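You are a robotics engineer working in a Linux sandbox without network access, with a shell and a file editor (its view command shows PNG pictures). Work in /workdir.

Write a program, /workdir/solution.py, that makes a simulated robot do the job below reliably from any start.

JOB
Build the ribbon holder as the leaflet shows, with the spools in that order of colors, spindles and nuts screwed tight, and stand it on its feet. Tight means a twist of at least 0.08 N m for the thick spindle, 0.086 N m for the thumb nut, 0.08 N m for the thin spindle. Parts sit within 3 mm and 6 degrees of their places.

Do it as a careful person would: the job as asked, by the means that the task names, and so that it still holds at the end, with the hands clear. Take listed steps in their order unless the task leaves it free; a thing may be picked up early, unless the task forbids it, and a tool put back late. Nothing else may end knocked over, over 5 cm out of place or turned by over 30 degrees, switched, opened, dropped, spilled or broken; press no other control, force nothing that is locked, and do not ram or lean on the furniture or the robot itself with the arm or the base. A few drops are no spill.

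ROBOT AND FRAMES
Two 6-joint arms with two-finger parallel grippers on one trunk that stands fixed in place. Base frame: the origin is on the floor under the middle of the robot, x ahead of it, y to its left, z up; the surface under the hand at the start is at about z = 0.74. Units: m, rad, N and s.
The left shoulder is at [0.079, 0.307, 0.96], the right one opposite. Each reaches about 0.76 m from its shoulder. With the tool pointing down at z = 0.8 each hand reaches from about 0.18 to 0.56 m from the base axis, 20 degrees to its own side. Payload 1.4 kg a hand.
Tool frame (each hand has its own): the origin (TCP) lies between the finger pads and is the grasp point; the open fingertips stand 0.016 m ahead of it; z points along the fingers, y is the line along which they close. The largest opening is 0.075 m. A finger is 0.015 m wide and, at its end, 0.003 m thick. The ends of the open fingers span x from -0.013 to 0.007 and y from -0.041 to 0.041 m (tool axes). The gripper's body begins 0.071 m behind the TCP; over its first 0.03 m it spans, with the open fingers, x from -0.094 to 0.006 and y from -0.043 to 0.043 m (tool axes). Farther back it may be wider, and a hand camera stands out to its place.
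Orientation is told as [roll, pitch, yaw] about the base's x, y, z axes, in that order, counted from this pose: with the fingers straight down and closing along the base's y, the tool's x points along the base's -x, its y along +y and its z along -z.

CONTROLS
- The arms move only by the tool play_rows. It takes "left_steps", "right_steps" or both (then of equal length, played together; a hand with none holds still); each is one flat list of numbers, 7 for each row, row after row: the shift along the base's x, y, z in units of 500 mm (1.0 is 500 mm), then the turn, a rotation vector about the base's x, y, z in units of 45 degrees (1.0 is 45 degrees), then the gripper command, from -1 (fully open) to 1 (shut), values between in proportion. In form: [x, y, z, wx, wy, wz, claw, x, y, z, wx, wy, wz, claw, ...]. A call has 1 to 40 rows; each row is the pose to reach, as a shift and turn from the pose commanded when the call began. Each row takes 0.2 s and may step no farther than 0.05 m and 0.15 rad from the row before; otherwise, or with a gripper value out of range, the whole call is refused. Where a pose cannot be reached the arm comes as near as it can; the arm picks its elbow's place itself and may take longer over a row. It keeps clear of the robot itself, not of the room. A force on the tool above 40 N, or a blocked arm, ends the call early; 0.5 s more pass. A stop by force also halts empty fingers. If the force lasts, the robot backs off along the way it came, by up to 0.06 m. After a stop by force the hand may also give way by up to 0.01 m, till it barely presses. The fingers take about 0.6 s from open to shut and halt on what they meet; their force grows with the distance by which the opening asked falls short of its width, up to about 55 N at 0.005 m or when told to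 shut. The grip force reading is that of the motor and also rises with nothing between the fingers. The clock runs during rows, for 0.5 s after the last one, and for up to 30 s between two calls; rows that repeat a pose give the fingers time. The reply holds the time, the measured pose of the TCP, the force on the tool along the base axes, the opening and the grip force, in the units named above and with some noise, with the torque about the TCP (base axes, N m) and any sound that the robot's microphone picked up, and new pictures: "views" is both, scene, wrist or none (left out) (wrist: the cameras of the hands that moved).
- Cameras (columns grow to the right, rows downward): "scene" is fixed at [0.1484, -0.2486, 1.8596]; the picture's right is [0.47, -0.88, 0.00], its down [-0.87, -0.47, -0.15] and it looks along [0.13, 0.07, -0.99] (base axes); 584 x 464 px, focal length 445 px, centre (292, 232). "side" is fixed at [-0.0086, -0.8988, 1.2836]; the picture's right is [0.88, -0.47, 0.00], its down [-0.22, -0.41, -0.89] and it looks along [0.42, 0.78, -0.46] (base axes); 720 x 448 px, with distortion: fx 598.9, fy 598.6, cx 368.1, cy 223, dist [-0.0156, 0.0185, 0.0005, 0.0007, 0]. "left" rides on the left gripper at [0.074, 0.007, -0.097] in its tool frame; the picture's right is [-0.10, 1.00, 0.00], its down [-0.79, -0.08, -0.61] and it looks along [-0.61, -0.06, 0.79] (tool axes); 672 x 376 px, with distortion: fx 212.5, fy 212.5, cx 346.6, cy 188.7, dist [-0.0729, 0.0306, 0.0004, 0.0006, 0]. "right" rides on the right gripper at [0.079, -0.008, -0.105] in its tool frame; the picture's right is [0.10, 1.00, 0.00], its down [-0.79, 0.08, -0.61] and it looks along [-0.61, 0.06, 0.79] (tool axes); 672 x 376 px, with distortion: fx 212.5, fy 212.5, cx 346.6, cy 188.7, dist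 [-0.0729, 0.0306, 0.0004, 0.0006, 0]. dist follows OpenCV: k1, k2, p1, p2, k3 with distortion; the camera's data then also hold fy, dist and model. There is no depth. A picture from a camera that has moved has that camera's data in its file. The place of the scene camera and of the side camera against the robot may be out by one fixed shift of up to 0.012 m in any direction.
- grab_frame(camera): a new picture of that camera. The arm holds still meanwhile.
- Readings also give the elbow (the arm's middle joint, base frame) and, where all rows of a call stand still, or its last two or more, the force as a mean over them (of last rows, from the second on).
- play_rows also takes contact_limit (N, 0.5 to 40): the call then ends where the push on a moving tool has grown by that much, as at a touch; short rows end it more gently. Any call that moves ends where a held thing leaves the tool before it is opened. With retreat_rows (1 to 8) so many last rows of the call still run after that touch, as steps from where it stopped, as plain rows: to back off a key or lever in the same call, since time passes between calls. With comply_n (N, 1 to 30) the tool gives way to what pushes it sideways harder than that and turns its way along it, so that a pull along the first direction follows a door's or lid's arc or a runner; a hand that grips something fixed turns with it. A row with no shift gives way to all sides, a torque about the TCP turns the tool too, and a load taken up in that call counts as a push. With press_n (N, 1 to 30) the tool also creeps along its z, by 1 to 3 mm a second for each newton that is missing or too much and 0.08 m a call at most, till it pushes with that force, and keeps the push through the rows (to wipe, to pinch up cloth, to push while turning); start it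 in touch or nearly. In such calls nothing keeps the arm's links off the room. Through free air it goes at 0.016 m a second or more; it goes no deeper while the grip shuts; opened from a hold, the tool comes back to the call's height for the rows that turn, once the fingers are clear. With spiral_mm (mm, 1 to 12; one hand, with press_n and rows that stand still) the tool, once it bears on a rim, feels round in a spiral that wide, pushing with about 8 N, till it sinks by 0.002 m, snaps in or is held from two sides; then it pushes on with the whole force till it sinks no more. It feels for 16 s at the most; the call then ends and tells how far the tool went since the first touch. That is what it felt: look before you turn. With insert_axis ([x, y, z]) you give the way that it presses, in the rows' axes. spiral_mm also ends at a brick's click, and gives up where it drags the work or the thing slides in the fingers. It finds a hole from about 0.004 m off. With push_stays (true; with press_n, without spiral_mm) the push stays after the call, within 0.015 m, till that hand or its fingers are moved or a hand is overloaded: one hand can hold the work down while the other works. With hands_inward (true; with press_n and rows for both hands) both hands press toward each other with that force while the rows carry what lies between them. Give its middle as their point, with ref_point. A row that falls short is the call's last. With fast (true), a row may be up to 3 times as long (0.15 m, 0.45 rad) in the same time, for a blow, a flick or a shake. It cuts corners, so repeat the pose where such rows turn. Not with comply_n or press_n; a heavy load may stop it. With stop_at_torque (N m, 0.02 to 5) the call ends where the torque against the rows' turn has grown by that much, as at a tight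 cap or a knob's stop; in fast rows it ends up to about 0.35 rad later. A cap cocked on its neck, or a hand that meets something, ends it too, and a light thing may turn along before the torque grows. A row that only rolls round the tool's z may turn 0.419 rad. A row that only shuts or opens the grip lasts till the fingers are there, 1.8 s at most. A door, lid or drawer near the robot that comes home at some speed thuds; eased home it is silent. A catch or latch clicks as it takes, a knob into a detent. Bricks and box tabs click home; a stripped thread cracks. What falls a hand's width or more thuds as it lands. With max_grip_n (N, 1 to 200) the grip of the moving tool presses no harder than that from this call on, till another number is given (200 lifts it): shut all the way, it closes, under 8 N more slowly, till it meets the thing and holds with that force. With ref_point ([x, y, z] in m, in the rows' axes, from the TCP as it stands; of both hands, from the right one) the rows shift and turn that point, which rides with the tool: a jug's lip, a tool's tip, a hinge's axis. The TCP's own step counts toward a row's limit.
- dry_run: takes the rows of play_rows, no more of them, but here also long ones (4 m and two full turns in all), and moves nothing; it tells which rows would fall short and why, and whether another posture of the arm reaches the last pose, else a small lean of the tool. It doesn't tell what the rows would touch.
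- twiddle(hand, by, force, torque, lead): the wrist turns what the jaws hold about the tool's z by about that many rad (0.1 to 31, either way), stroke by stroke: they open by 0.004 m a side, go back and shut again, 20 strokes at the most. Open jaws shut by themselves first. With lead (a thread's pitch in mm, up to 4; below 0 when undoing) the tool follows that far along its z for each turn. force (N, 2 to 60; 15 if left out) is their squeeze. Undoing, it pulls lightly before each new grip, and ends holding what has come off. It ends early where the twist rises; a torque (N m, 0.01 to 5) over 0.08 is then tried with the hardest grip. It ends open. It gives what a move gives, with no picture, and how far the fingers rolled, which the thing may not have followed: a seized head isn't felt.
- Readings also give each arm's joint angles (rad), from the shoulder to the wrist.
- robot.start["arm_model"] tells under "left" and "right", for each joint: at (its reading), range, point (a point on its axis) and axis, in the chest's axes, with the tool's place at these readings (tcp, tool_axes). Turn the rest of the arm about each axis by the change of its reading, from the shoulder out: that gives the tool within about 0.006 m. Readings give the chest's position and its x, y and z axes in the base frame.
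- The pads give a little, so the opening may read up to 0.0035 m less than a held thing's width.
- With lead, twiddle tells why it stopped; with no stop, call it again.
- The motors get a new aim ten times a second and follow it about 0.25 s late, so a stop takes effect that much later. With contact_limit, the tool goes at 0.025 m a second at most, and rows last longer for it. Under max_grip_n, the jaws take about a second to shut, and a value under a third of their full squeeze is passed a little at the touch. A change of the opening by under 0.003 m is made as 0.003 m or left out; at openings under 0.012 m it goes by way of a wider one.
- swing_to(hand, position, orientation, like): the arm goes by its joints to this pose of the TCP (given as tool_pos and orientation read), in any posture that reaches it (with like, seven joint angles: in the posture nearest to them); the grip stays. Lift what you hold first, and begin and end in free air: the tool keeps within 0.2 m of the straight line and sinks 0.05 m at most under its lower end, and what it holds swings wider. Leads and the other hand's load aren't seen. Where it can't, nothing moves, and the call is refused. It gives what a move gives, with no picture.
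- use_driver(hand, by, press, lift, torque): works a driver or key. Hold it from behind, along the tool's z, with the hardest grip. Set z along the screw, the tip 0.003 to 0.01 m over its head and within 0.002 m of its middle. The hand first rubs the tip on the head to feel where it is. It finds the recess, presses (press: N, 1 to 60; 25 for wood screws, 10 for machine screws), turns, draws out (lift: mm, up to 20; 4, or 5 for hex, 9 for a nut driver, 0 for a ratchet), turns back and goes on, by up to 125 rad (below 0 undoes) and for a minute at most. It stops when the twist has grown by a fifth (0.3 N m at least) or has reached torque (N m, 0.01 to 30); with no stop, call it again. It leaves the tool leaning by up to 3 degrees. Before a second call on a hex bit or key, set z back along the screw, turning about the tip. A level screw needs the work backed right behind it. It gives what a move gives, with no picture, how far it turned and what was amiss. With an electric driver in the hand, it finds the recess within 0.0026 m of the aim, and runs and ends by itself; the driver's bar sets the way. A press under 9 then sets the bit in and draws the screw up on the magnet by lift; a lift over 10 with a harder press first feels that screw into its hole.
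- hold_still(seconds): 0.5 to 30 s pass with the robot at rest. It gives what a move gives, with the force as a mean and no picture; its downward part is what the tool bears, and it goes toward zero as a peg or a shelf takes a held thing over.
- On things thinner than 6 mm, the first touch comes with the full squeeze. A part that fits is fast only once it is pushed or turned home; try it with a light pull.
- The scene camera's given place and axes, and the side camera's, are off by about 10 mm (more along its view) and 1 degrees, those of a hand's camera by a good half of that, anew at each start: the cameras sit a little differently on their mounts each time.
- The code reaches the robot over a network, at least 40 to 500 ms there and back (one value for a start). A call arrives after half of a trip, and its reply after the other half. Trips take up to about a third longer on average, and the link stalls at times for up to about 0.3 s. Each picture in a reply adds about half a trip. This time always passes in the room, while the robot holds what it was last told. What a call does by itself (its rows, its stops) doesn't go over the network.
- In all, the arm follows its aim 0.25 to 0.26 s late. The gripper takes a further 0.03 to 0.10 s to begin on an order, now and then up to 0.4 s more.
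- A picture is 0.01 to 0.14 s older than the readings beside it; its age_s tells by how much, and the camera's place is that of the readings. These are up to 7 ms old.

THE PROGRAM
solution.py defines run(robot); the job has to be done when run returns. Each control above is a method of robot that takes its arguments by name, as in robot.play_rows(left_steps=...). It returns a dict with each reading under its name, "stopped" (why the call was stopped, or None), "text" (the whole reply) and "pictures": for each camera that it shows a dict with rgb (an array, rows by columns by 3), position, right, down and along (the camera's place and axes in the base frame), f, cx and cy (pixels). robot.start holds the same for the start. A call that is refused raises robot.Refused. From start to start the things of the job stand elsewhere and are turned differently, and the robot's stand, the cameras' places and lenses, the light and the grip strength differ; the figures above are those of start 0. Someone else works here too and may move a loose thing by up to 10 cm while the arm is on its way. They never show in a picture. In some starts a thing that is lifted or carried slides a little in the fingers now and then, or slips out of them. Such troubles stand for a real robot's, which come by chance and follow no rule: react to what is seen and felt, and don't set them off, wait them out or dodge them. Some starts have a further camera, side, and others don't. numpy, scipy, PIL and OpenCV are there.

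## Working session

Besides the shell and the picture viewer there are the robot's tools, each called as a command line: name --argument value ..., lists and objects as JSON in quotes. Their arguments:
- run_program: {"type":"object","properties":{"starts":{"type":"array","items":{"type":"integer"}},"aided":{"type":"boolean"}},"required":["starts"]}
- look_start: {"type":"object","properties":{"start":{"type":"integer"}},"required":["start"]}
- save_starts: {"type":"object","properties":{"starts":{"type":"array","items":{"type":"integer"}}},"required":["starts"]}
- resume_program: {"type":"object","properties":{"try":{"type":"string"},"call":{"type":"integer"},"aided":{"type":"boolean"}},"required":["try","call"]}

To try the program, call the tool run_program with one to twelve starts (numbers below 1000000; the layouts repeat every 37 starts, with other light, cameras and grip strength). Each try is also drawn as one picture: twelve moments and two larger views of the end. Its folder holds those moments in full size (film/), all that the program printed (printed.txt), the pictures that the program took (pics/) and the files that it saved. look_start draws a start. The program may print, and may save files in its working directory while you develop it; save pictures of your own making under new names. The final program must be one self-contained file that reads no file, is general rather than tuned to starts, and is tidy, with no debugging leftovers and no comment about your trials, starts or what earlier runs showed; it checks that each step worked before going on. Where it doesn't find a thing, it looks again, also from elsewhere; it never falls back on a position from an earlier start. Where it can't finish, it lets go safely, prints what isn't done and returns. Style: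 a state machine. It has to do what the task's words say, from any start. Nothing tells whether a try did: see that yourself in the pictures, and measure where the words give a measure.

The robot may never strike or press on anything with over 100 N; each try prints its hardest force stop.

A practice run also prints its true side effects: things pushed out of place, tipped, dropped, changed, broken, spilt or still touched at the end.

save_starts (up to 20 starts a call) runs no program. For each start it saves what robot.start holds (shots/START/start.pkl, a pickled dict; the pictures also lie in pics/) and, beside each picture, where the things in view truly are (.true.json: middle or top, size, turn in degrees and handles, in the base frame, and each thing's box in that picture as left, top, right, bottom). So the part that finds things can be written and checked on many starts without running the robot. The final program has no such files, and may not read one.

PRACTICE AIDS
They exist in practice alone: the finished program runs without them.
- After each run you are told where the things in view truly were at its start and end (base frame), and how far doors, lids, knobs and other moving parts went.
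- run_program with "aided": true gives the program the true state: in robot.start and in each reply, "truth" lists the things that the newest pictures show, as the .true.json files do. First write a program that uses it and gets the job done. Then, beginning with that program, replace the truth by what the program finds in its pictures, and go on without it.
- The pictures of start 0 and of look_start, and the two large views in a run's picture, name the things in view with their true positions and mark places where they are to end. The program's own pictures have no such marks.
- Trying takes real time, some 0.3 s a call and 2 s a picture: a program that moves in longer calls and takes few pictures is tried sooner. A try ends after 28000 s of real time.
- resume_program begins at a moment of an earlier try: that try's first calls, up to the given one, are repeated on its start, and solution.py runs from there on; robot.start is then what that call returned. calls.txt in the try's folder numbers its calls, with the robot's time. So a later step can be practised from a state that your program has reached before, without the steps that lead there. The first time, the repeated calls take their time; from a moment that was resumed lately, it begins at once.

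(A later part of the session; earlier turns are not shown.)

```bash
cd /workdir; cat src/p6_scene.py src/p8a_planning.py
```

```text
# ---------------------------------------------------------------------------
# The scene, and ways through it
# ---------------------------------------------------------------------------

BOARD_HALF = np.array([0.19, 0.44])
RACK_X, RACK_Y = -0.125, {"thick": -0.26, "thin": -0.31, "rail": -0.36}
ROOM = Thing("room", [box((-1, -2, 0), (2, 2, TABLE)), box((-0.3, -0.42, 0), (0.125, 0.42, 0.92)),
                      box((-0.1, -0.06, 0), (0.08, 0.06, 2))], pose=Pose())

# Within this space the robot may refuse a pose, to keep clear of itself.
NEAR_BODY = box((-0.3, -0.55, 0), (0.17, 0.55, 1.04))


def make_board(pose):
    """The board with its two racks and, behind it, the space of the leaflet."""
    outline = [BOARD_HALF * signs for signs in ((-1, -1), (1, -1), (1, 1), (-1, 1))]
    board = Thing("board", [Plate(outline, TABLE - BOARD, 0)], pose=pose)
    board.plain_solids = [
        box((-0.142, -0.385, 0), (-0.108, -0.235, 0.014)),
        box((-0.012, -0.355, 0), (0.022, -0.245, 0.017)),
        Solid([(x, y, z) for y in (-0.5, 0.5)
               for x, z in ((0.205, -0.01), (0.36, 0.25), (0.36, 0.8), (0.6, 0.8), (0.6, -0.01))])]
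    return board


def arm_points(arm, joints, opening, laden=True):
    """Centres and radii of spheres that cover a hand, its load and its forearm."""
    joints = joints + joint_errors(arm.errors, joints)
    (_, elbow, wrist, hub, tcp), axes = chain(arm.hand, joints)
    tool = Pose(tcp, axes)
    skin = [finger.skin(0.008) + (0, side * opening / 2, 0) for side, finger in FINGERS.items()]
    skin.append(PALM.skin(0.014))
    if arm.load and laden:
        skin += [arm.held(solid.skin(0.01)) for solid in arm.load.all_solids]
    camera = arm.mount((0, 0, -0.008))
    groups = [(tool(np.vstack(skin)), 0.0), (tool([camera]), 0.024),
              (tool(np.linspace(camera, (-0.01, 0, -0.12), 4)), 0.015),
              (np.linspace(tool((-0.044, 0, -0.12)), hub, 2), 0.045),
              (np.array([hub, wrist, hub + 0.04 * unit(wrist - elbow)]), 0.05),
              (np.linspace(wrist, elbow, 5), 0.045)]
    return (np.vstack([points for points, _ in groups]),
            np.concatenate([np.full(len(points), radius) for points, radius in groups]))


class Scene:
    """What is known of the things on the table."""

    def __init__(self, arms):
        self.arms, self.things, self.board = arms, {}, None

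    def standing(self, *but):
        """The things that are neither in a hand nor excepted."""
        held = [arm.load for arm in self.arms]
        return [thing for thing in self.things.values() if thing not in but and thing not in held]

    def screens(self, thing):
        """All other things, which may hide one from a camera; the loads are where the hands are."""
        for arm in self.arms:
            if arm.load:
                arm.load.pose = arm.pose @ arm.held
        return [other for other in self.things.values() if other is not thing]

    def clearance(self, arm, joints, opening=None, but=()):
        """The least gap between an arm and anything else, counted up to 0.05 m."""
        opening = arm.opening if opening is None else opening
        points, radii = arm_points(arm, joints, opening, arm.load not in but)
        gap = 0.05
        low, high = points.min(0) - 0.1, points.max(0) + 0.1
        fixtures = [thing for thing in (ROOM, self.board) if thing and thing not in but]
        for thing in fixtures + self.standing(*but):
            local = None
            for solid in thing.all_solids:
                middle = thing.pose(solid.middle)
                if np.linalg.norm(middle - middle.clip(low, high)) < solid.reach:
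                    local = thing.pose.inverse()(points) if local is None else local
                    gap = min(gap, (solid.distance(local) - radii).min())
        for other in self.arms:
            if other is not arm and np.linalg.norm(other.pose.p - points[0]) < 0.5:
                theirs, sizes = arm_points(other, other.joints, other.opening)
                mine, theirs = (np.vstack([np.column_stack(both)[:-16:6], np.column_stack(both)[-16:]])
                                for both in ((points, radii), (theirs, sizes)))
                gaps = cdist(mine[:, :3], theirs[:, :3]) - mine[:, 3:] - theirs[:, 3]
                gap = min(gap, gaps.min() - 0.005)
        return float(gap)

    def allows(self, arm, joints):
        points, radii = arm_points(arm, joints, WIDEST, False)
        return (NEAR_BODY.distance(points) > radii).all() or arm.is_allowed(joints)

    def route(self, arm, goal, but=()):
        """Stations of a clear way from where an arm is to some joint readings."""
        start = arm.aimed_joints
        margins = [min(0.025, self.clearance(arm, end, but=but) - 0.003) for end in (start, goal)]
        ends = [forward(arm.hand, end).p for end in (start, goal)]

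        def clear(first, second):
            for joints in arm.rows_to(first, second, 0.02):
                place = forward(arm.hand, joints).p
                need = min([0.025] + [margin + 0.15 * max(0, np.linalg.norm(place - end) - 0.03)
                                      for margin, end in zip(margins, ends)])
                if self.clearance(arm, joints, but=but) < need:
                    return False
            return True

        def escapes(joints):
            pose = forward(arm.hand, joints)
            raised = [inverse(arm.hand, pose.shifted(rise * UP)).clip(LOWEST_JOINTS, HIGHEST_JOINTS)
                      for rise in (0.04, 0.09, 0.15)]
            drawn_in = [np.array([joints[0], *(q + part * (RESTING - q))[1:4], *joints[4:]])
                        for q, part in ((raised[0], 0.4), (raised[1], 1.0))]
            return [joints, *raised, *drawn_in, drawn_in[1] * (1, 1, 1, 1, 0, 0)]

        nodes = escapes(start) + escapes(goal)[::-1]
        queue, done = [(0.0, [0])], set()
        while queue:
            length, path = heapq.heappop(queue)
            if path[-1] in done or (len(path) > 1 and not clear(nodes[path[-2]], nodes[path[-1]])):
                continue
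            if path[-1] == len(nodes) - 1:
                return [nodes[index] for index in path[1:]]
            done.add(path[-1])
            for index, node in enumerate(nodes):
                step = np.linalg.norm((node - nodes[path[-1]]) * (1, 1, 1, 0.6, 0.6, 0.3))
                heapq.heappush(queue, (length + step + 0.05, path + [index]))
        raise Trouble(f"there is no clear way for the {arm.hand} arm")

    def travel(self, arm, goal, but=()):
        """Takes an arm through free air to a pose or to joint readings."""
        joints = arm.solve(goal) if isinstance(goal, Pose) else goal
        arm.follow(self.route(arm, joints, but), 0.03 if arm.load else 0.04)

    def view_from(self, arm, goal):
        self.travel(arm, goal)
        arm.shake([arm.aimed_joints], views="wrist")
        return arm.look()

    def park(self, arm):
        parked = RESTING + (0.5 * np.sign(ROOT[arm.hand][1]), 0, 0, 0, 0, 0)
        if np.abs(arm.joints - parked).max() > 0.1:
            self.travel(arm, parked)

    def make_way(self, arm):
        """Parks the other arm."""
        self.park(self.arms[1 - self.arms.index(arm)])

    def on_board(self, points, margin=0.0):
        return (np.abs(self.board.pose.inverse()(points)[..., :2]) < BOARD_HALF - margin).all()

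# ---------------------------------------------------------------------------
# Planning of grasps and places
# ---------------------------------------------------------------------------

YAWS = np.radians(np.arange(0, 360, 15))
ANY_LEAN = (0.0, 0.13, 0.26, 0.39, 0.5, 0.6)
PAD = np.array([-0.003, 0.0, 0.009])
FINGER_ROOM = 0.009
Stance = collections.namedtuple("Stance", "cost pose held")


def in_fingers(tips, lean=0.0):
    """Pose in the tool's frame of a round thing, with the fingertips at a level of it."""
    axes = (about(1, -lean) @ TOOL_DOWN).T
    return Pose(PAD - (tips + 0.007 * math.cos(lean) + 0.01 * abs(math.sin(lean))) * axes[:, 2], axes)


def way_in(pose):
    return [pose.backed(distance) for distance in (0, 0.025, 0.055)]


def best_stance(scene, arm, target, helds, opening, way=way_in, but=(), yaws=YAWS):
    """The best tool pose that has a round thing, held in one of some ways, at a target.

    `way` gives for a tool pose all those that have to be in reach and clear.
    Near the base and near the vertical the arm is at its most exact.
    """
    options = []
    for held, yaw in itertools.product(helds, yaws):
        pose = target @ Pose(R=about(2, yaw)) @ held.inverse()
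        if joint_room(inverse(arm.hand, pose)) < -0.1:
            continue
        stations = np.array([arm.solve(station) for station in way(pose)])
        room = joint_room(stations)
        if room > 0.0:
            hub = span(pose(-HUB_TO_TCP) - ROOT[arm.hand])
            cost = (2 * max(0.0, hub - 0.4) + 0.5 * angle_between(pose.axis, -UP)
                    + 0.3 * angle_between(pose.axis, -target.axis) + max(0.0, 0.12 - room)
                    + 0.01 * abs(stations[0, 5] - arm.joints[5]))
            options.append((Stance(cost, pose, held), stations))
    best = None
    touched = [thing for thing in scene.things.values() if thing.pose is target]
    for stance, stations in sorted(options, key=lambda option: option[0].cost):
        if best and best.cost < stance.cost:
            break
        if all(scene.clearance(arm, joints, opening, but) > 0.0015 for joints in stations):
            gap = min(scene.clearance(arm, joints, opening, [ROOM, scene.board, *touched, *but])
                      for joints in stations)
            stance = stance._replace(cost=stance.cost + 25 * max(0.0, 0.012 - gap))
            if (not best or stance.cost < best.cost) and all(
                    scene.allows(arm, joints) for joints in (stations[0], stations[-1])):
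                best = stance
    return best


def grasp_for(scene, arm, thing, leans):
    """How an arm can take a round thing, if it can."""
    tilted = angle_between(thing.pose.axis, UP) > 0.1
    helds = [in_fingers(thing.tips + rise, lean)
             for rise in ((0, 0.003) if tilted else (0,)) for lean in leans]
    return best_stance(scene, arm, thing.pose, helds, min(WIDEST, thing.width + 2 * FINGER_ROOM))


def orbit(arm, target, held, first, last, step):
    """Tool poses that turn a held thing on the spot, from one roll of the wrist to another."""
    def turned(yaw):
        return target @ Pose(R=about(2, yaw)) @ held.inverse()

    ends = []
    for roll in (first, last):
        yaw = 0.0
        for _ in range(4):
            yaw += wrap(arm.solve(turned(yaw))[5] - roll)
        ends.append(yaw)
    swing = first - last + wrap(ends[1] - ends[0] - (first - last))
    return [turned(ends[0] + part) for part in np.linspace(0, swing, 1 + math.ceil(abs(swing) / step))]


def gap_to(thing, points):
    """How near some points come to a thing."""
    local = thing.pose.inverse()(points)
    return min(solid.distance(local).min() for solid in thing.all_solids)


RIM = np.vstack([segment((*start, -0.005), (*end, -0.005), 0.012)[:, :3] for start, end
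                 in zip(panel_outline(), np.roll(panel_outline(), -1, axis=0))]
                + [[(x, y, -0.005) for x, y in panel_outline()]])


def track(start, goal, step=0.01):
    """Poses of the holder as it slides from one place to another."""
    length = max(span(goal.p - start.p), 0.12 * abs(wrap(goal.yaw - start.yaw)))
    return [start.toward(goal, part) for part in np.linspace(0, 1, 2 + int(length / step))]


def plan_slide(scene, holder, unfitness, yaws):
    """The best place for the holder, and the loose parts that lie in its way there."""
    here = Pose(holder.pose.p, about(2, holder.pose.yaw))
    loose = [thing for thing in scene.standing() if thing.name in LOOSE]
    fixed = [scene.board, *scene.standing(holder, *loose)]
    least_gap = min([0.012] + [gap_to(thing, here(RIM)) - 0.002 for thing in fixed[1:]])
    moves = sorted((0.12 + span(shift) + 0.04 * abs(yaw), yaw, *shift)
                   for shift in grid(0.015, 0.24, 0.3) for yaw in yaws)
    best = (unfitness(here), None, [])
    for effort, yaw, *shift in moves:
        if effort > best[0]:
            break
        goal = here.shifted(shift).turned(about(2, yaw))
        cost = effort + unfitness(goal) if scene.on_board(goal(RIM), -0.018) else math.inf
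        if cost < best[0]:
            swept = np.vstack([pose(RIM) for pose in track(here, goal, 0.02)])
            racks = scene.board.pose.inverse()(swept)
            gaps = [solid.distance(racks).min() for solid in scene.board.plain_solids]
            if min(gaps + [gap_to(thing, swept) for thing in fixed[1:]]) > least_gap:
                in_way = [thing for thing in loose if cdist(
                    [thing.pose.p[:2]], swept[:, :2]).min() < thing.width / 2 + 0.018]
                best = min(best, (cost + 0.12 * len(in_way), goal, in_way), key=lambda b: b[0])
    if best[0] == math.inf:
        raise Trouble("there is no place on the board at which the holder can be worked on")
    return best[1:]


def free_places(scene, arm, keep_clear=()):
    """Level poses on the board for an arm's load, those handiest for the right arm first."""
    thing = arm.load
    places = scene.board.pose(grid(0.015, *(BOARD_HALF - thing.width / 2 - 0.012)))
    cost = 0.3 * cdist([thing.pose.p[:2]], places[:, :2])[0]
    for hand, reach in (("right", 0.44), (arm.hand, 0.46 + 0.16 * span(arm.held.axis))):
        cost += 3 * np.maximum(0, cdist([ROOT[hand][:2]], places[:, :2])[0] - reach)
    racks = Thing("racks", scene.board.plain_solids, pose=scene.board.pose)
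    for other in [racks, *scene.standing(thing)]:
        local = other.pose.inverse()(places + 0.008 * UP)
        gaps = np.min([solid.distance(local) for solid in other.all_solids], 0) - thing.width / 2
        if other.name in LOOSE:
            gaps = cdist([other.pose.p[:2]], places[:, :2])[0] - (other.width + thing.width) / 2
        cost += np.where(gaps < 0.018, np.inf, 4 * np.maximum(0, 0.045 - gaps))
    if len(keep_clear):
        gaps = cdist(places[:, :2], keep_clear[:, :2]).min(1) - thing.width / 2
        cost[gaps < 0.03] = np.inf
    return [Pose((*places[index, :2], BOARD + thing.height))
            for index in np.argsort(cost) if np.isfinite(cost[index])]


ON_FEET = Pose((0, 0, 0.045), about(1, -math.pi / 2))


def plan_standing(scene, arm):
    """The tool pose, not far off, that stands the holder in an arm's hand on its feet."""
    feet = [(-0.045, y, z) for y in (-0.088, 0.088) for z in (-PANEL, BODY + PANEL)]
    options = []
    for place, yaw in itertools.product(scene.board.pose(grid(0.02, *BOARD_HALF)), YAWS):
        stand = Pose(place, about(2, yaw)) @ ON_FEET
        if span(place - arm.pose.p) < 0.3 and scene.on_board(stand(feet), 0.015):
            pose = stand @ arm.held.inverse()
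            joints, hub = inverse(arm.hand, pose), span(pose(-HUB_TO_TCP) - ROOT[arm.hand])
            if joint_room(joints) > 0.15:
                options.append((np.linalg.norm(joints - arm.joints) + 10 * max(0.0, hub - 0.42), pose))
    for _, pose in sorted(options, key=lambda option: option[0]):
        if scene.clearance(arm, arm.solve(pose.shifted(0.012 * UP))) > 0.009:
            return pose
    raise Trouble("there is no place to stand the holder")
```

```bash
cd /workdir; cat src/p8b_eyes.py src/p8c_hands.py
```

```text
# ---------------------------------------------------------------------------
# Keeping track of things
# ---------------------------------------------------------------------------

HOLDER = "threaded panel"
SWAYS = [turn((x, y, 0)) for x, y in itertools.product(np.radians(np.arange(-12, 13, 4)), repeat=2)]


def resting(scene, thing, place, axes):
    """The pose in which a thing with some axes rests on what is under a place."""
    corners = np.vstack([solid.corners for solid in thing.solids]) @ axes.T
    floor = BOARD if scene.on_board(place) else TABLE
    return Pose((*(place - corners.mean(0))[:2], floor - corners[:, 2].min()), axes)


def middle_of(thing):
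    return thing.pose(np.vstack([solid.corners for solid in thing.solids]).mean(0))


class Eyes:
    """Finds things again and measures them, with the hands' cameras."""

    def __init__(self, scene):
        self.scene = scene

    def note_spool(self, spool, pose, view):
        """Takes over a spool's pose; one that is about level lies flat on what is under it."""
        if angle_between(pose.axis, UP) < 0.1:
            sight, level = pose.p - view.camera.p, resting(self.scene, spool, pose.p, np.eye(3)).p[2]
            pose = Pose(pose.p + sight / sight[2] * np.clip(level - pose.p[2], -0.003, 0.003))
        spool.pose = pose

    def locate_spool(self, spool, view):
        """Looks for a spool where it was and, if it isn't there, for all of them anywhere."""
        pose, met = fit_spool(view, spool, spool.pose, self.scene.screens(spool))
        if met > 0.8 and ring_colour(view, spool, pose) == spool.name:
            self.note_spool(spool, pose, view)
            return True
        found = spot_spools(view)
        for other in self.scene.standing():
            if other.name in found:
                pose = found[other.name]
                doubt = 0.01 + 0.05 * np.linalg.norm(pose.p - view.camera.p)
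                if other is spool or span(pose.p - other.pose.p) > doubt:
                    self.note_spool(other, pose, view)
        return spool.name in found

    def fit_nut(self, nut, view, place):
        others = self.scene.screens(nut)
        best = (None, 0.0)
        for tilt in (0.0, 0.73, math.pi / 2):
            for yaw in YAWS[::2] if tilt else (0.0,):
                start = resting(self.scene, nut, place, about(2, yaw) @ about(1, tilt))
                sway = 0.15 if tilt or not self.scene.on_board(place, 0.012) else 0.01
                fitted = pin_down(nut, [view], start, 0.012, (0.01, 0.01, 0.003, sway, sway, sway), others)
                best = max(best, fitted, key=lambda pair: pair[1])
            if best[1] > 0.75:
                break
        return best

    def guesses(self, thing, view):
        """Yields fits of a thing to a picture, first where it was and then farther off."""
        others = self.scene.screens(thing)
        if thing.name in NUTS:
            yield self.fit_nut(thing, view, middle_of(thing))
            places = [pose.p for pose in find_nuts([view], self.scene)
                      if all(span(pose.p - other.pose.p) > 0.02 for other in others)]
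            for place in sorted(places, key=lambda place: span(place - thing.pose.p))[:3]:
                yield self.fit_nut(thing, view, place)
        elif thing.name in RACK_Y:
            yield pin_down(thing, [view], thing.pose, 0.012, STANDING, others)
            starts = [Pose(thing.pose.p, sway) for sway in SWAYS]
            pose, _ = search(thing, [view], starts, grid(0.002, 0.012, 0.012), others)
            yield pin_down(thing, [view], pose, 0.003, STANDING, others)
        elif thing.name == HOLDER:
            start = Pose(thing.pose.p, about(2, thing.pose.yaw))
            for reach, yaws in ((0.015, (-4, 0, 4)), (0.045, range(-30, 31, 5)),
                                (0.12, range(-45, 46, 5)), (0.1, range(50, 311, 5))):
                pose, _ = search(thing, [view], [start.turned(about(2, math.radians(yaw))) for yaw in yaws],
                                 grid(0.0025, reach, reach), others)
                yield pin_down(thing, [view], pose, 0.003, LYING_NEAR, others)
        else:
            for reach in (0.015, 0.05):
                yield pin_down(thing, [view], thing.pose, reach, IN_SLOT, others)

    def locate(self, thing, view):
        """Takes a thing's pose from a picture; tells whether the picture shows it."""
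        if thing.name in SPOOLS:
            return self.locate_spool(thing, view)
        for pose, met in self.guesses(thing, view):
            if met > 0.55:
                thing.pose = pose
                return True
        return False

    def viewpoint(self, arm, thing, above=0.03):
        """A stance from which an arm's camera has a good view of a thing."""
        top = max(thing.pose(solid.corners)[:, 2].max() for solid in thing.solids)
        place = Pose((*middle_of(thing)[:2], max(top + above, BOARD + 0.09)))
        aside, yaws = 0.03, YAWS
        if abs(thing.pose.axis[2]) < 0.5 and isinstance(thing.solids[0], Plate):
            aside, yaws = -0.015, bearing(thing.pose.axis) + np.array([0, math.pi]) + YAWS[:5, None] - YAWS[2]
        helds = [in_fingers(0.0, lean).shifted((aside - 0.05 * lean, 0, 0)) for lean in ANY_LEAN]
        return best_stance(self.scene, arm, place, helds, WIDEST, lambda pose: [pose], yaws=yaws.ravel())

    def look_from(self, arm, goal):
        self.scene.make_way(arm)
        if not arm.load and arm.opening < WIDEST - 0.005:
            arm.set_opening(WIDEST)
        return self.scene.view_from(arm, goal)

    def outlooks(self, thing):
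        """Yields arms with goals from which to look for a thing, the likeliest first."""
        arms = [arm for arm in self.scene.arms[::-1] if not arm.load]
        for arm in arms:
            stance = self.viewpoint(arm, thing)
            if stance:
                yield arm, stance.pose
        yield from sorted(((arm, joints) for arm in arms for joints in LOOKOUTS * MIRROR[arm.hand]),
                          key=lambda out: span(forward(out[0].hand, out[1]).p - thing.pose.p))

    def find(self, thing):
        """Looks at a thing, or for it from all around; returns the view that shows it."""
        for arm, goal in self.outlooks(thing):
            view = self.look_from(arm, goal)
            if self.locate(thing, view):
                return view
        raise Trouble(f"the {thing.name} is not to be seen")

    def gauge(self, arm, view):
        """Measures where an arm's load truly sits in its fingers."""
        thing, tool = arm.load, arm.pose
        others = self.scene.screens(thing)
        starts = [tool @ arm.held.turned(about(1, angle), PAD) for angle in np.arange(-0.3, 0.31, 0.05)]
        shifts = grid(0.001, 0.009, 0.002, 0.009, axes=tool.R)
        start, _ = search(thing, [view], starts, shifts, others)
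        best = (None, 0.0, 0)
        for guess in (tool @ arm.held, start):
            fitted = fit(thing, [view], guess, IN_HAND, others, tool.R)
            best = fitted if fitted[1] > best[1] + 0.12 else best
        if best[1] < 0.5:
            raise Trouble(f"the {thing.name} is not to be seen in the fingers")
        arm.held = tool.inverse() @ best[0]

    def watch(self, arm, view):
        """Measures where an arm's load is, in a picture of the other hand's camera."""
        thing = arm.load
        pose, met = pin_down(thing, [view], arm.pose @ arm.held, 0.012, (0.01,) * 3 + (0.05,) * 3,
                             self.scene.screens(thing), np.radians((-4, -2, 0, 2, 4)))
        if met < 0.55:
            raise Trouble(f"the {thing.name} is not to be seen in the fingers")
        arm.held = arm.pose.inverse() @ pose
        return pose

    def lift_of_holder(self, holder, seat, view):
        """How far a picture shows the holder lifted off the board, at a seat that it hangs from."""
        others, centre = self.scene.screens(holder), holder.pose(seat.p)
        starts = [holder.pose.turned(turn(vector), centre) for vector in itertools.product(
            (-0.06, 0, 0.06), (-0.06, 0, 0.06), np.arange(-0.42, 0.15, 0.06))]
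        pose, _ = search(holder, [view], starts, grid(0.002, 0.006, 0.006, 0.01) + 0.008 * UP, others)
        pose, met, _ = fit(holder, [view], pose, (0.005,) * 3 + (0.05,) * 3, others)
        if met < 0.5:
            raise Trouble("the holder is not to be seen")
        return float(pose(seat.p)[2] - centre[2])

    def height_over(self, thing, seat, view, reach):
        """How far above its seat a picture shows a thing, or None if not within some reach."""
        others = self.scene.screens(thing)
        shifts = np.arange(-0.002, reach, 0.001)[:, None] * seat.axis
        pose, _ = search(thing, [view], [seat], shifts, others)
        pose, met, _ = fit(thing, [view], pose, (0.0007, 0.0007, 0.003, 0.02, 0.02, 0.01), others)
        return float((pose.p - seat.p) @ seat.axis) if met > 0.5 else None

# ---------------------------------------------------------------------------
# Handling things
# ---------------------------------------------------------------------------

LIGHT_GRIP, FIRM_GRIP = 25, 55
ROLL, PRESS = 1.9, 0.032


def ring(centre, radius, count=8):
    """Poses once round a small level circle, and back to its middle."""
    angles = np.arange(count + 1) * 2 * math.pi / count
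    return [centre.shifted(radius * heading(angle)) for angle in angles] + [centre]


class Hands:
    """The skills of which the steps of the job are made."""

    def __init__(self, scene, eyes):
        self.scene, self.eyes = scene, eyes
        self.left, self.right = scene.arms

    @property
    def holder(self):
        return self.scene.things[HOLDER]

    def withdraw(self, arm, distance=0.045, direction=None):
        """Draws a hand straight back, or along a direction, as far as it can reach."""
        pose = arm.pose
        direction = -pose.axis if direction is None else direction
        rows = [arm.solve(pose.shifted(part * direction))
                for part in np.linspace(0, distance, 2 + int(distance / 0.012))[1:]]
        arm.shake([row for row in rows if joint_room(row) > -0.05] or rows[:1], fading=3)

    def pick(self, arm, thing, leans):
        """Takes up a round thing, after a last look at it from just above."""
        self.scene.make_way(arm)
        seen = False
        for _ in range(5):
            grasp = grasp_for(self.scene, arm, thing, leans)
            if grasp is None:
                raise Trouble(f"the {arm.hand} hand can't get at the {thing.name}")
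            above = grasp.pose.backed(0.055)
            if seen and span(above.p - arm.pose.p) < 0.015 and angle_between(
                    above.R[:, 1], arm.pose.R[:, 1]) < 0.3:
                break
            arm.set_opening(thing.width + 2 * FINGER_ROOM)
            seen = self.eyes.locate(thing, self.scene.view_from(arm, above))
            if not seen:
                self.eyes.find(thing)
                self.scene.make_way(arm)
        else:
            raise Trouble(f"the {thing.name} is not where it seemed to be")
        self.take(arm, thing, grasp.pose, grasp.held, 0.055)
        self.withdraw(arm, 0.03)

    def take(self, arm, thing, pose, held, distance):
        """Goes in along the fingers, from some distance, and grips a thing."""
        arm.shake(arm.line(pose.backed(distance), 0.01)[:-1]
                  + [arm.solve(pose.backed(part)) for part in np.linspace(distance, 0, 8)])
        if np.linalg.norm(arm.pose.p - pose.p) > 0.0025:
            arm.slide(pose)
        arm.grip(thing, LIGHT_GRIP if thing.name in SPOOLS else FIRM_GRIP)
        arm.take_up(thing, held.shifted(arm.pose.inverse()(pose.p) * (1, 0, 1)))

    def hoist(self, height):
        """Lifts the right hand's load by a small height; returns how much higher it had to aim."""
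        arm, start = self.right, self.right.pose
        for rise in height + np.array([0.003, 0.009, 0.015]):
            arm.slide(start.shifted(rise * UP), fading=3, free=False)
            if arm.pose.p[2] - start.p[2] > height:
                break
        return rise

    def put_aside(self, arm, keep_clear=()):
        """Sets an arm's load down level, at a free place on the board."""
        thing = arm.load
        opening = min(WIDEST, thing.width + 2 * FINGER_ROOM)
        for place in free_places(self.scene, arm, keep_clear)[:150]:
            stance = best_stance(self.scene, arm, place.shifted(0.001 * UP), [arm.held], opening, but=[thing])
            if stance:
                self.scene.travel(arm, stance.pose.backed(0.035))
                arm.slide(stance.pose, 0.007, fading=6, free=False)
                arm.let_go(FINGER_ROOM)
                thing.pose = Pose((*thing.pose.p[:2], place.p[2]))
                self.withdraw(arm)
                return
        raise Trouble(f"there is no free place for the {thing.name}")

    def relocate(self, thing, keep_clear=()):
        """Moves a loose part to where it is out of the way and handy for the right arm."""
        grasps = {arm: grasp_for(self.scene, arm, thing, ANY_LEAN) for arm in self.scene.arms}
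        if not any(grasps.values()):
            raise Trouble(f"neither hand can get at the {thing.name}")
        arm = min(filter(grasps.get, grasps), key=lambda arm: grasps[arm].cost + 0.3 * (arm is self.left))
        self.pick(arm, thing, ANY_LEAN)
        self.put_aside(arm, keep_clear)

    def fetch(self, thing, leans):
        """Takes a round part into the right hand, by way of a nearer place if need be."""
        for _ in range(2):
            if thing.name in LOOSE and not grasp_for(self.scene, self.right, thing, leans):
                self.relocate(thing)
        self.pick(self.right, thing, leans)

    def arrange(self, unfitness, yaws=(0.0,)):
        """Brings the holder to a place on the board that suits the next step."""
        seen = False
        for _ in range(10):
            goal, in_way = plan_slide(self.scene, self.holder, unfitness, yaws)
            if goal is None:
                return
            if not seen:
                self.eyes.find(self.holder)
                seen = True
            elif in_way:
                swept = np.vstack([pose(RIM) for pose in track(self.holder.pose, goal, 0.02)])
                for thing in in_way:
                    self.relocate(thing, swept)
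                seen = False
            else:
                self.scene.make_way(self.right)
                (self.lead if self.holder.handles else self.drag)(goal)
                self.eyes.find(self.holder)
        raise Trouble("the holder won't go to its place")

    def slide_stance(self, helds, spot, goal, opening):
        """The best stance at a spot of the holder that stays in reach all the way to a goal."""
        here = self.holder.pose
        moves = [pose @ here.inverse() for pose in track(here, goal, 0.05)]

        def way(pose):
            return [move @ pose for move in moves] + [pose.backed(0.03), moves[-1] @ pose.backed(0.03)]

        return best_stance(self.scene, self.right, here @ Pose(spot), helds, opening, way, [self.holder])

    def drag(self, goal):
        """Slides the bare panel along with two fingertips pressed on it."""
        arm, here, opening = self.right, self.holder.pose, 0.05
        stance = self.slide_stance([in_fingers(0.003, lean) for lean in ANY_LEAN],
                                   (-0.003, 0, 0), goal, opening)
        if stance is None:
            raise Trouble("the holder is out of reach")
        self.scene.travel(arm, stance.pose.backed(0.04))
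        arm.set_opening(opening)
        arm.slide(stance.pose.shifted(0.003 * UP), 0.008, fading=5)
        pressing = stance.pose.shifted(-0.021 * UP)
        arm.slide(pressing, 0.006, fading=2, free=False)
        poses = [pose @ here.inverse() @ pressing for pose in track(here, goal)]
        stopped = arm.sweep(poses)
        self.holder.pose = here.shifted((arm.pose.p - stance.pose.p) * (1, 1, 0))
        arm.slide(arm.pose.shifted(0.004 * UP), 0.008, fading=2, free=False)
        self.withdraw(arm, 0.035)
        if stopped:
            raise Trouble(f"the holder didn't slide: {stopped}")

    def lead(self, goal):
        """Carries the holder, just clear of the board, by a spindle's stud or nut."""
        arm, holder, here = self.right, self.holder, self.holder.pose
        choices = [(self.slide_stance([in_fingers(0.003, lean) for lean in ANY_LEAN[:4]],
                                      (*HOLE[name], level), goal, width + 0.024), width)
                   for name, (level, width) in holder.handles.items()]
        if not any(stance for stance, _ in choices):
            raise Trouble("the holder is out of reach")
        stance, holder.width = min((choice for choice in choices if choice[0]),
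                                   key=lambda choice: choice[0].cost)
        arm.set_opening(holder.width + 0.024)
        self.scene.travel(arm, stance.pose.backed(0.035))
        self.take(arm, holder, stance.pose, stance.pose.inverse() @ here, 0.035)
        rise = self.hoist(0.005)
        poses = [pose.shifted(rise * UP) @ arm.held.inverse() for pose in track(here, goal)]
        stopped = arm.sweep(poses)
        arm.slide(poses[-1].shifted(-(rise + 0.002) * UP), fading=6, free=False)
        arm.let_go(0.012)
        holder.pose = Pose((*holder.pose.p[:2], here.p[2]), about(2, holder.pose.yaw))
        self.withdraw(arm, 0.035)
        if stopped:
            raise Trouble(f"the holder met something on its way: {stopped}")

    def line_up(self, seat, plan, rise, aside=0.0):
        """Brings the right hand's load to some height over its seat on the holder.

        `plan` picks a tool pose for the seat's pose. Returns that pose, as
        corrected by a look at the load and the holder.
        """
        arm = self.right
        for _ in range(3):
            before = self.holder.pose
            pose = plan(before @ seat)
            placed = before.inverse() @ pose @ arm.held
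            view = self.scene.view_from(arm, pose.shifted(
                rise * UP - aside * unit(pose.R[:, 0] * (1, 1, 0))))
            self.eyes.gauge(arm, view)
            if not self.eyes.locate(self.holder, view):
                self.eyes.find(self.holder)
                self.scene.make_way(arm)
                continue
            goal = self.holder.pose @ placed @ arm.held.inverse()
            if span(goal.p - pose.p) < 0.015 and np.linalg.norm(turn_vector(goal.R @ pose.R.T)) < 0.1:
                arm.settle(goal.shifted(rise * self.holder.pose.axis))
                return goal
        raise Trouble(f"the {arm.load.name} can't be lined up with its place")

    def feel_in(self, touch, depth):
        """Lowers the load past the pose at which it would bear on a rim, feeling round for the hole."""
        arm, up = self.right, self.holder.pose.axis
        goal = touch.shifted(-depth * up)
        arm.slide(goal, 0.004, fading=6, free=False)
        for radius in (0.0015, 0.003, 0.0045, None):
            if (touch.p - arm.pose.p) @ up > 0.005:
                return
            if radius:
                arm.shake([arm.solve(pose) for pose in ring(goal, radius, 10)], fading=3, free=False)
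        raise Trouble(f"the {arm.load.name} didn't go into its place")

    def stroke(self, seat, press, **options):
        """Turns what the right hand grips clockwise, as far as the wrist goes.

        The hand presses by aiming some way below the seat. Tells whether the
        turn was stopped.
        """
        arm = self.right
        poses = orbit(arm, seat.shifted(-press * seat.axis), arm.held, arm.joints[5], ROLL, 0.13)
        return bool(arm.sweep(poses, **options))

    def ease(self, seat, **options):
        """Takes the press off the part that the right hand grips."""
        arm = self.right
        pose = orbit(arm, seat, arm.held, arm.joints[5], ROLL, 1.0)[0]
        arm.slide(pose, 0.015, fading=2, free=False, **options)

    def regrip(self, part, seat):
        """Takes the right hand back round a part, for the next stroke."""
        arm = self.right
        arm.set_opening(part.width + 2 * FINGER_ROOM)
        if arm.sweep(orbit(arm, seat, arm.held, arm.joints[5], -ROLL, 0.3), fast=True):
            raise Trouble("the hand met something as it turned back")
        arm.grip(part, FIRM_GRIP)
```

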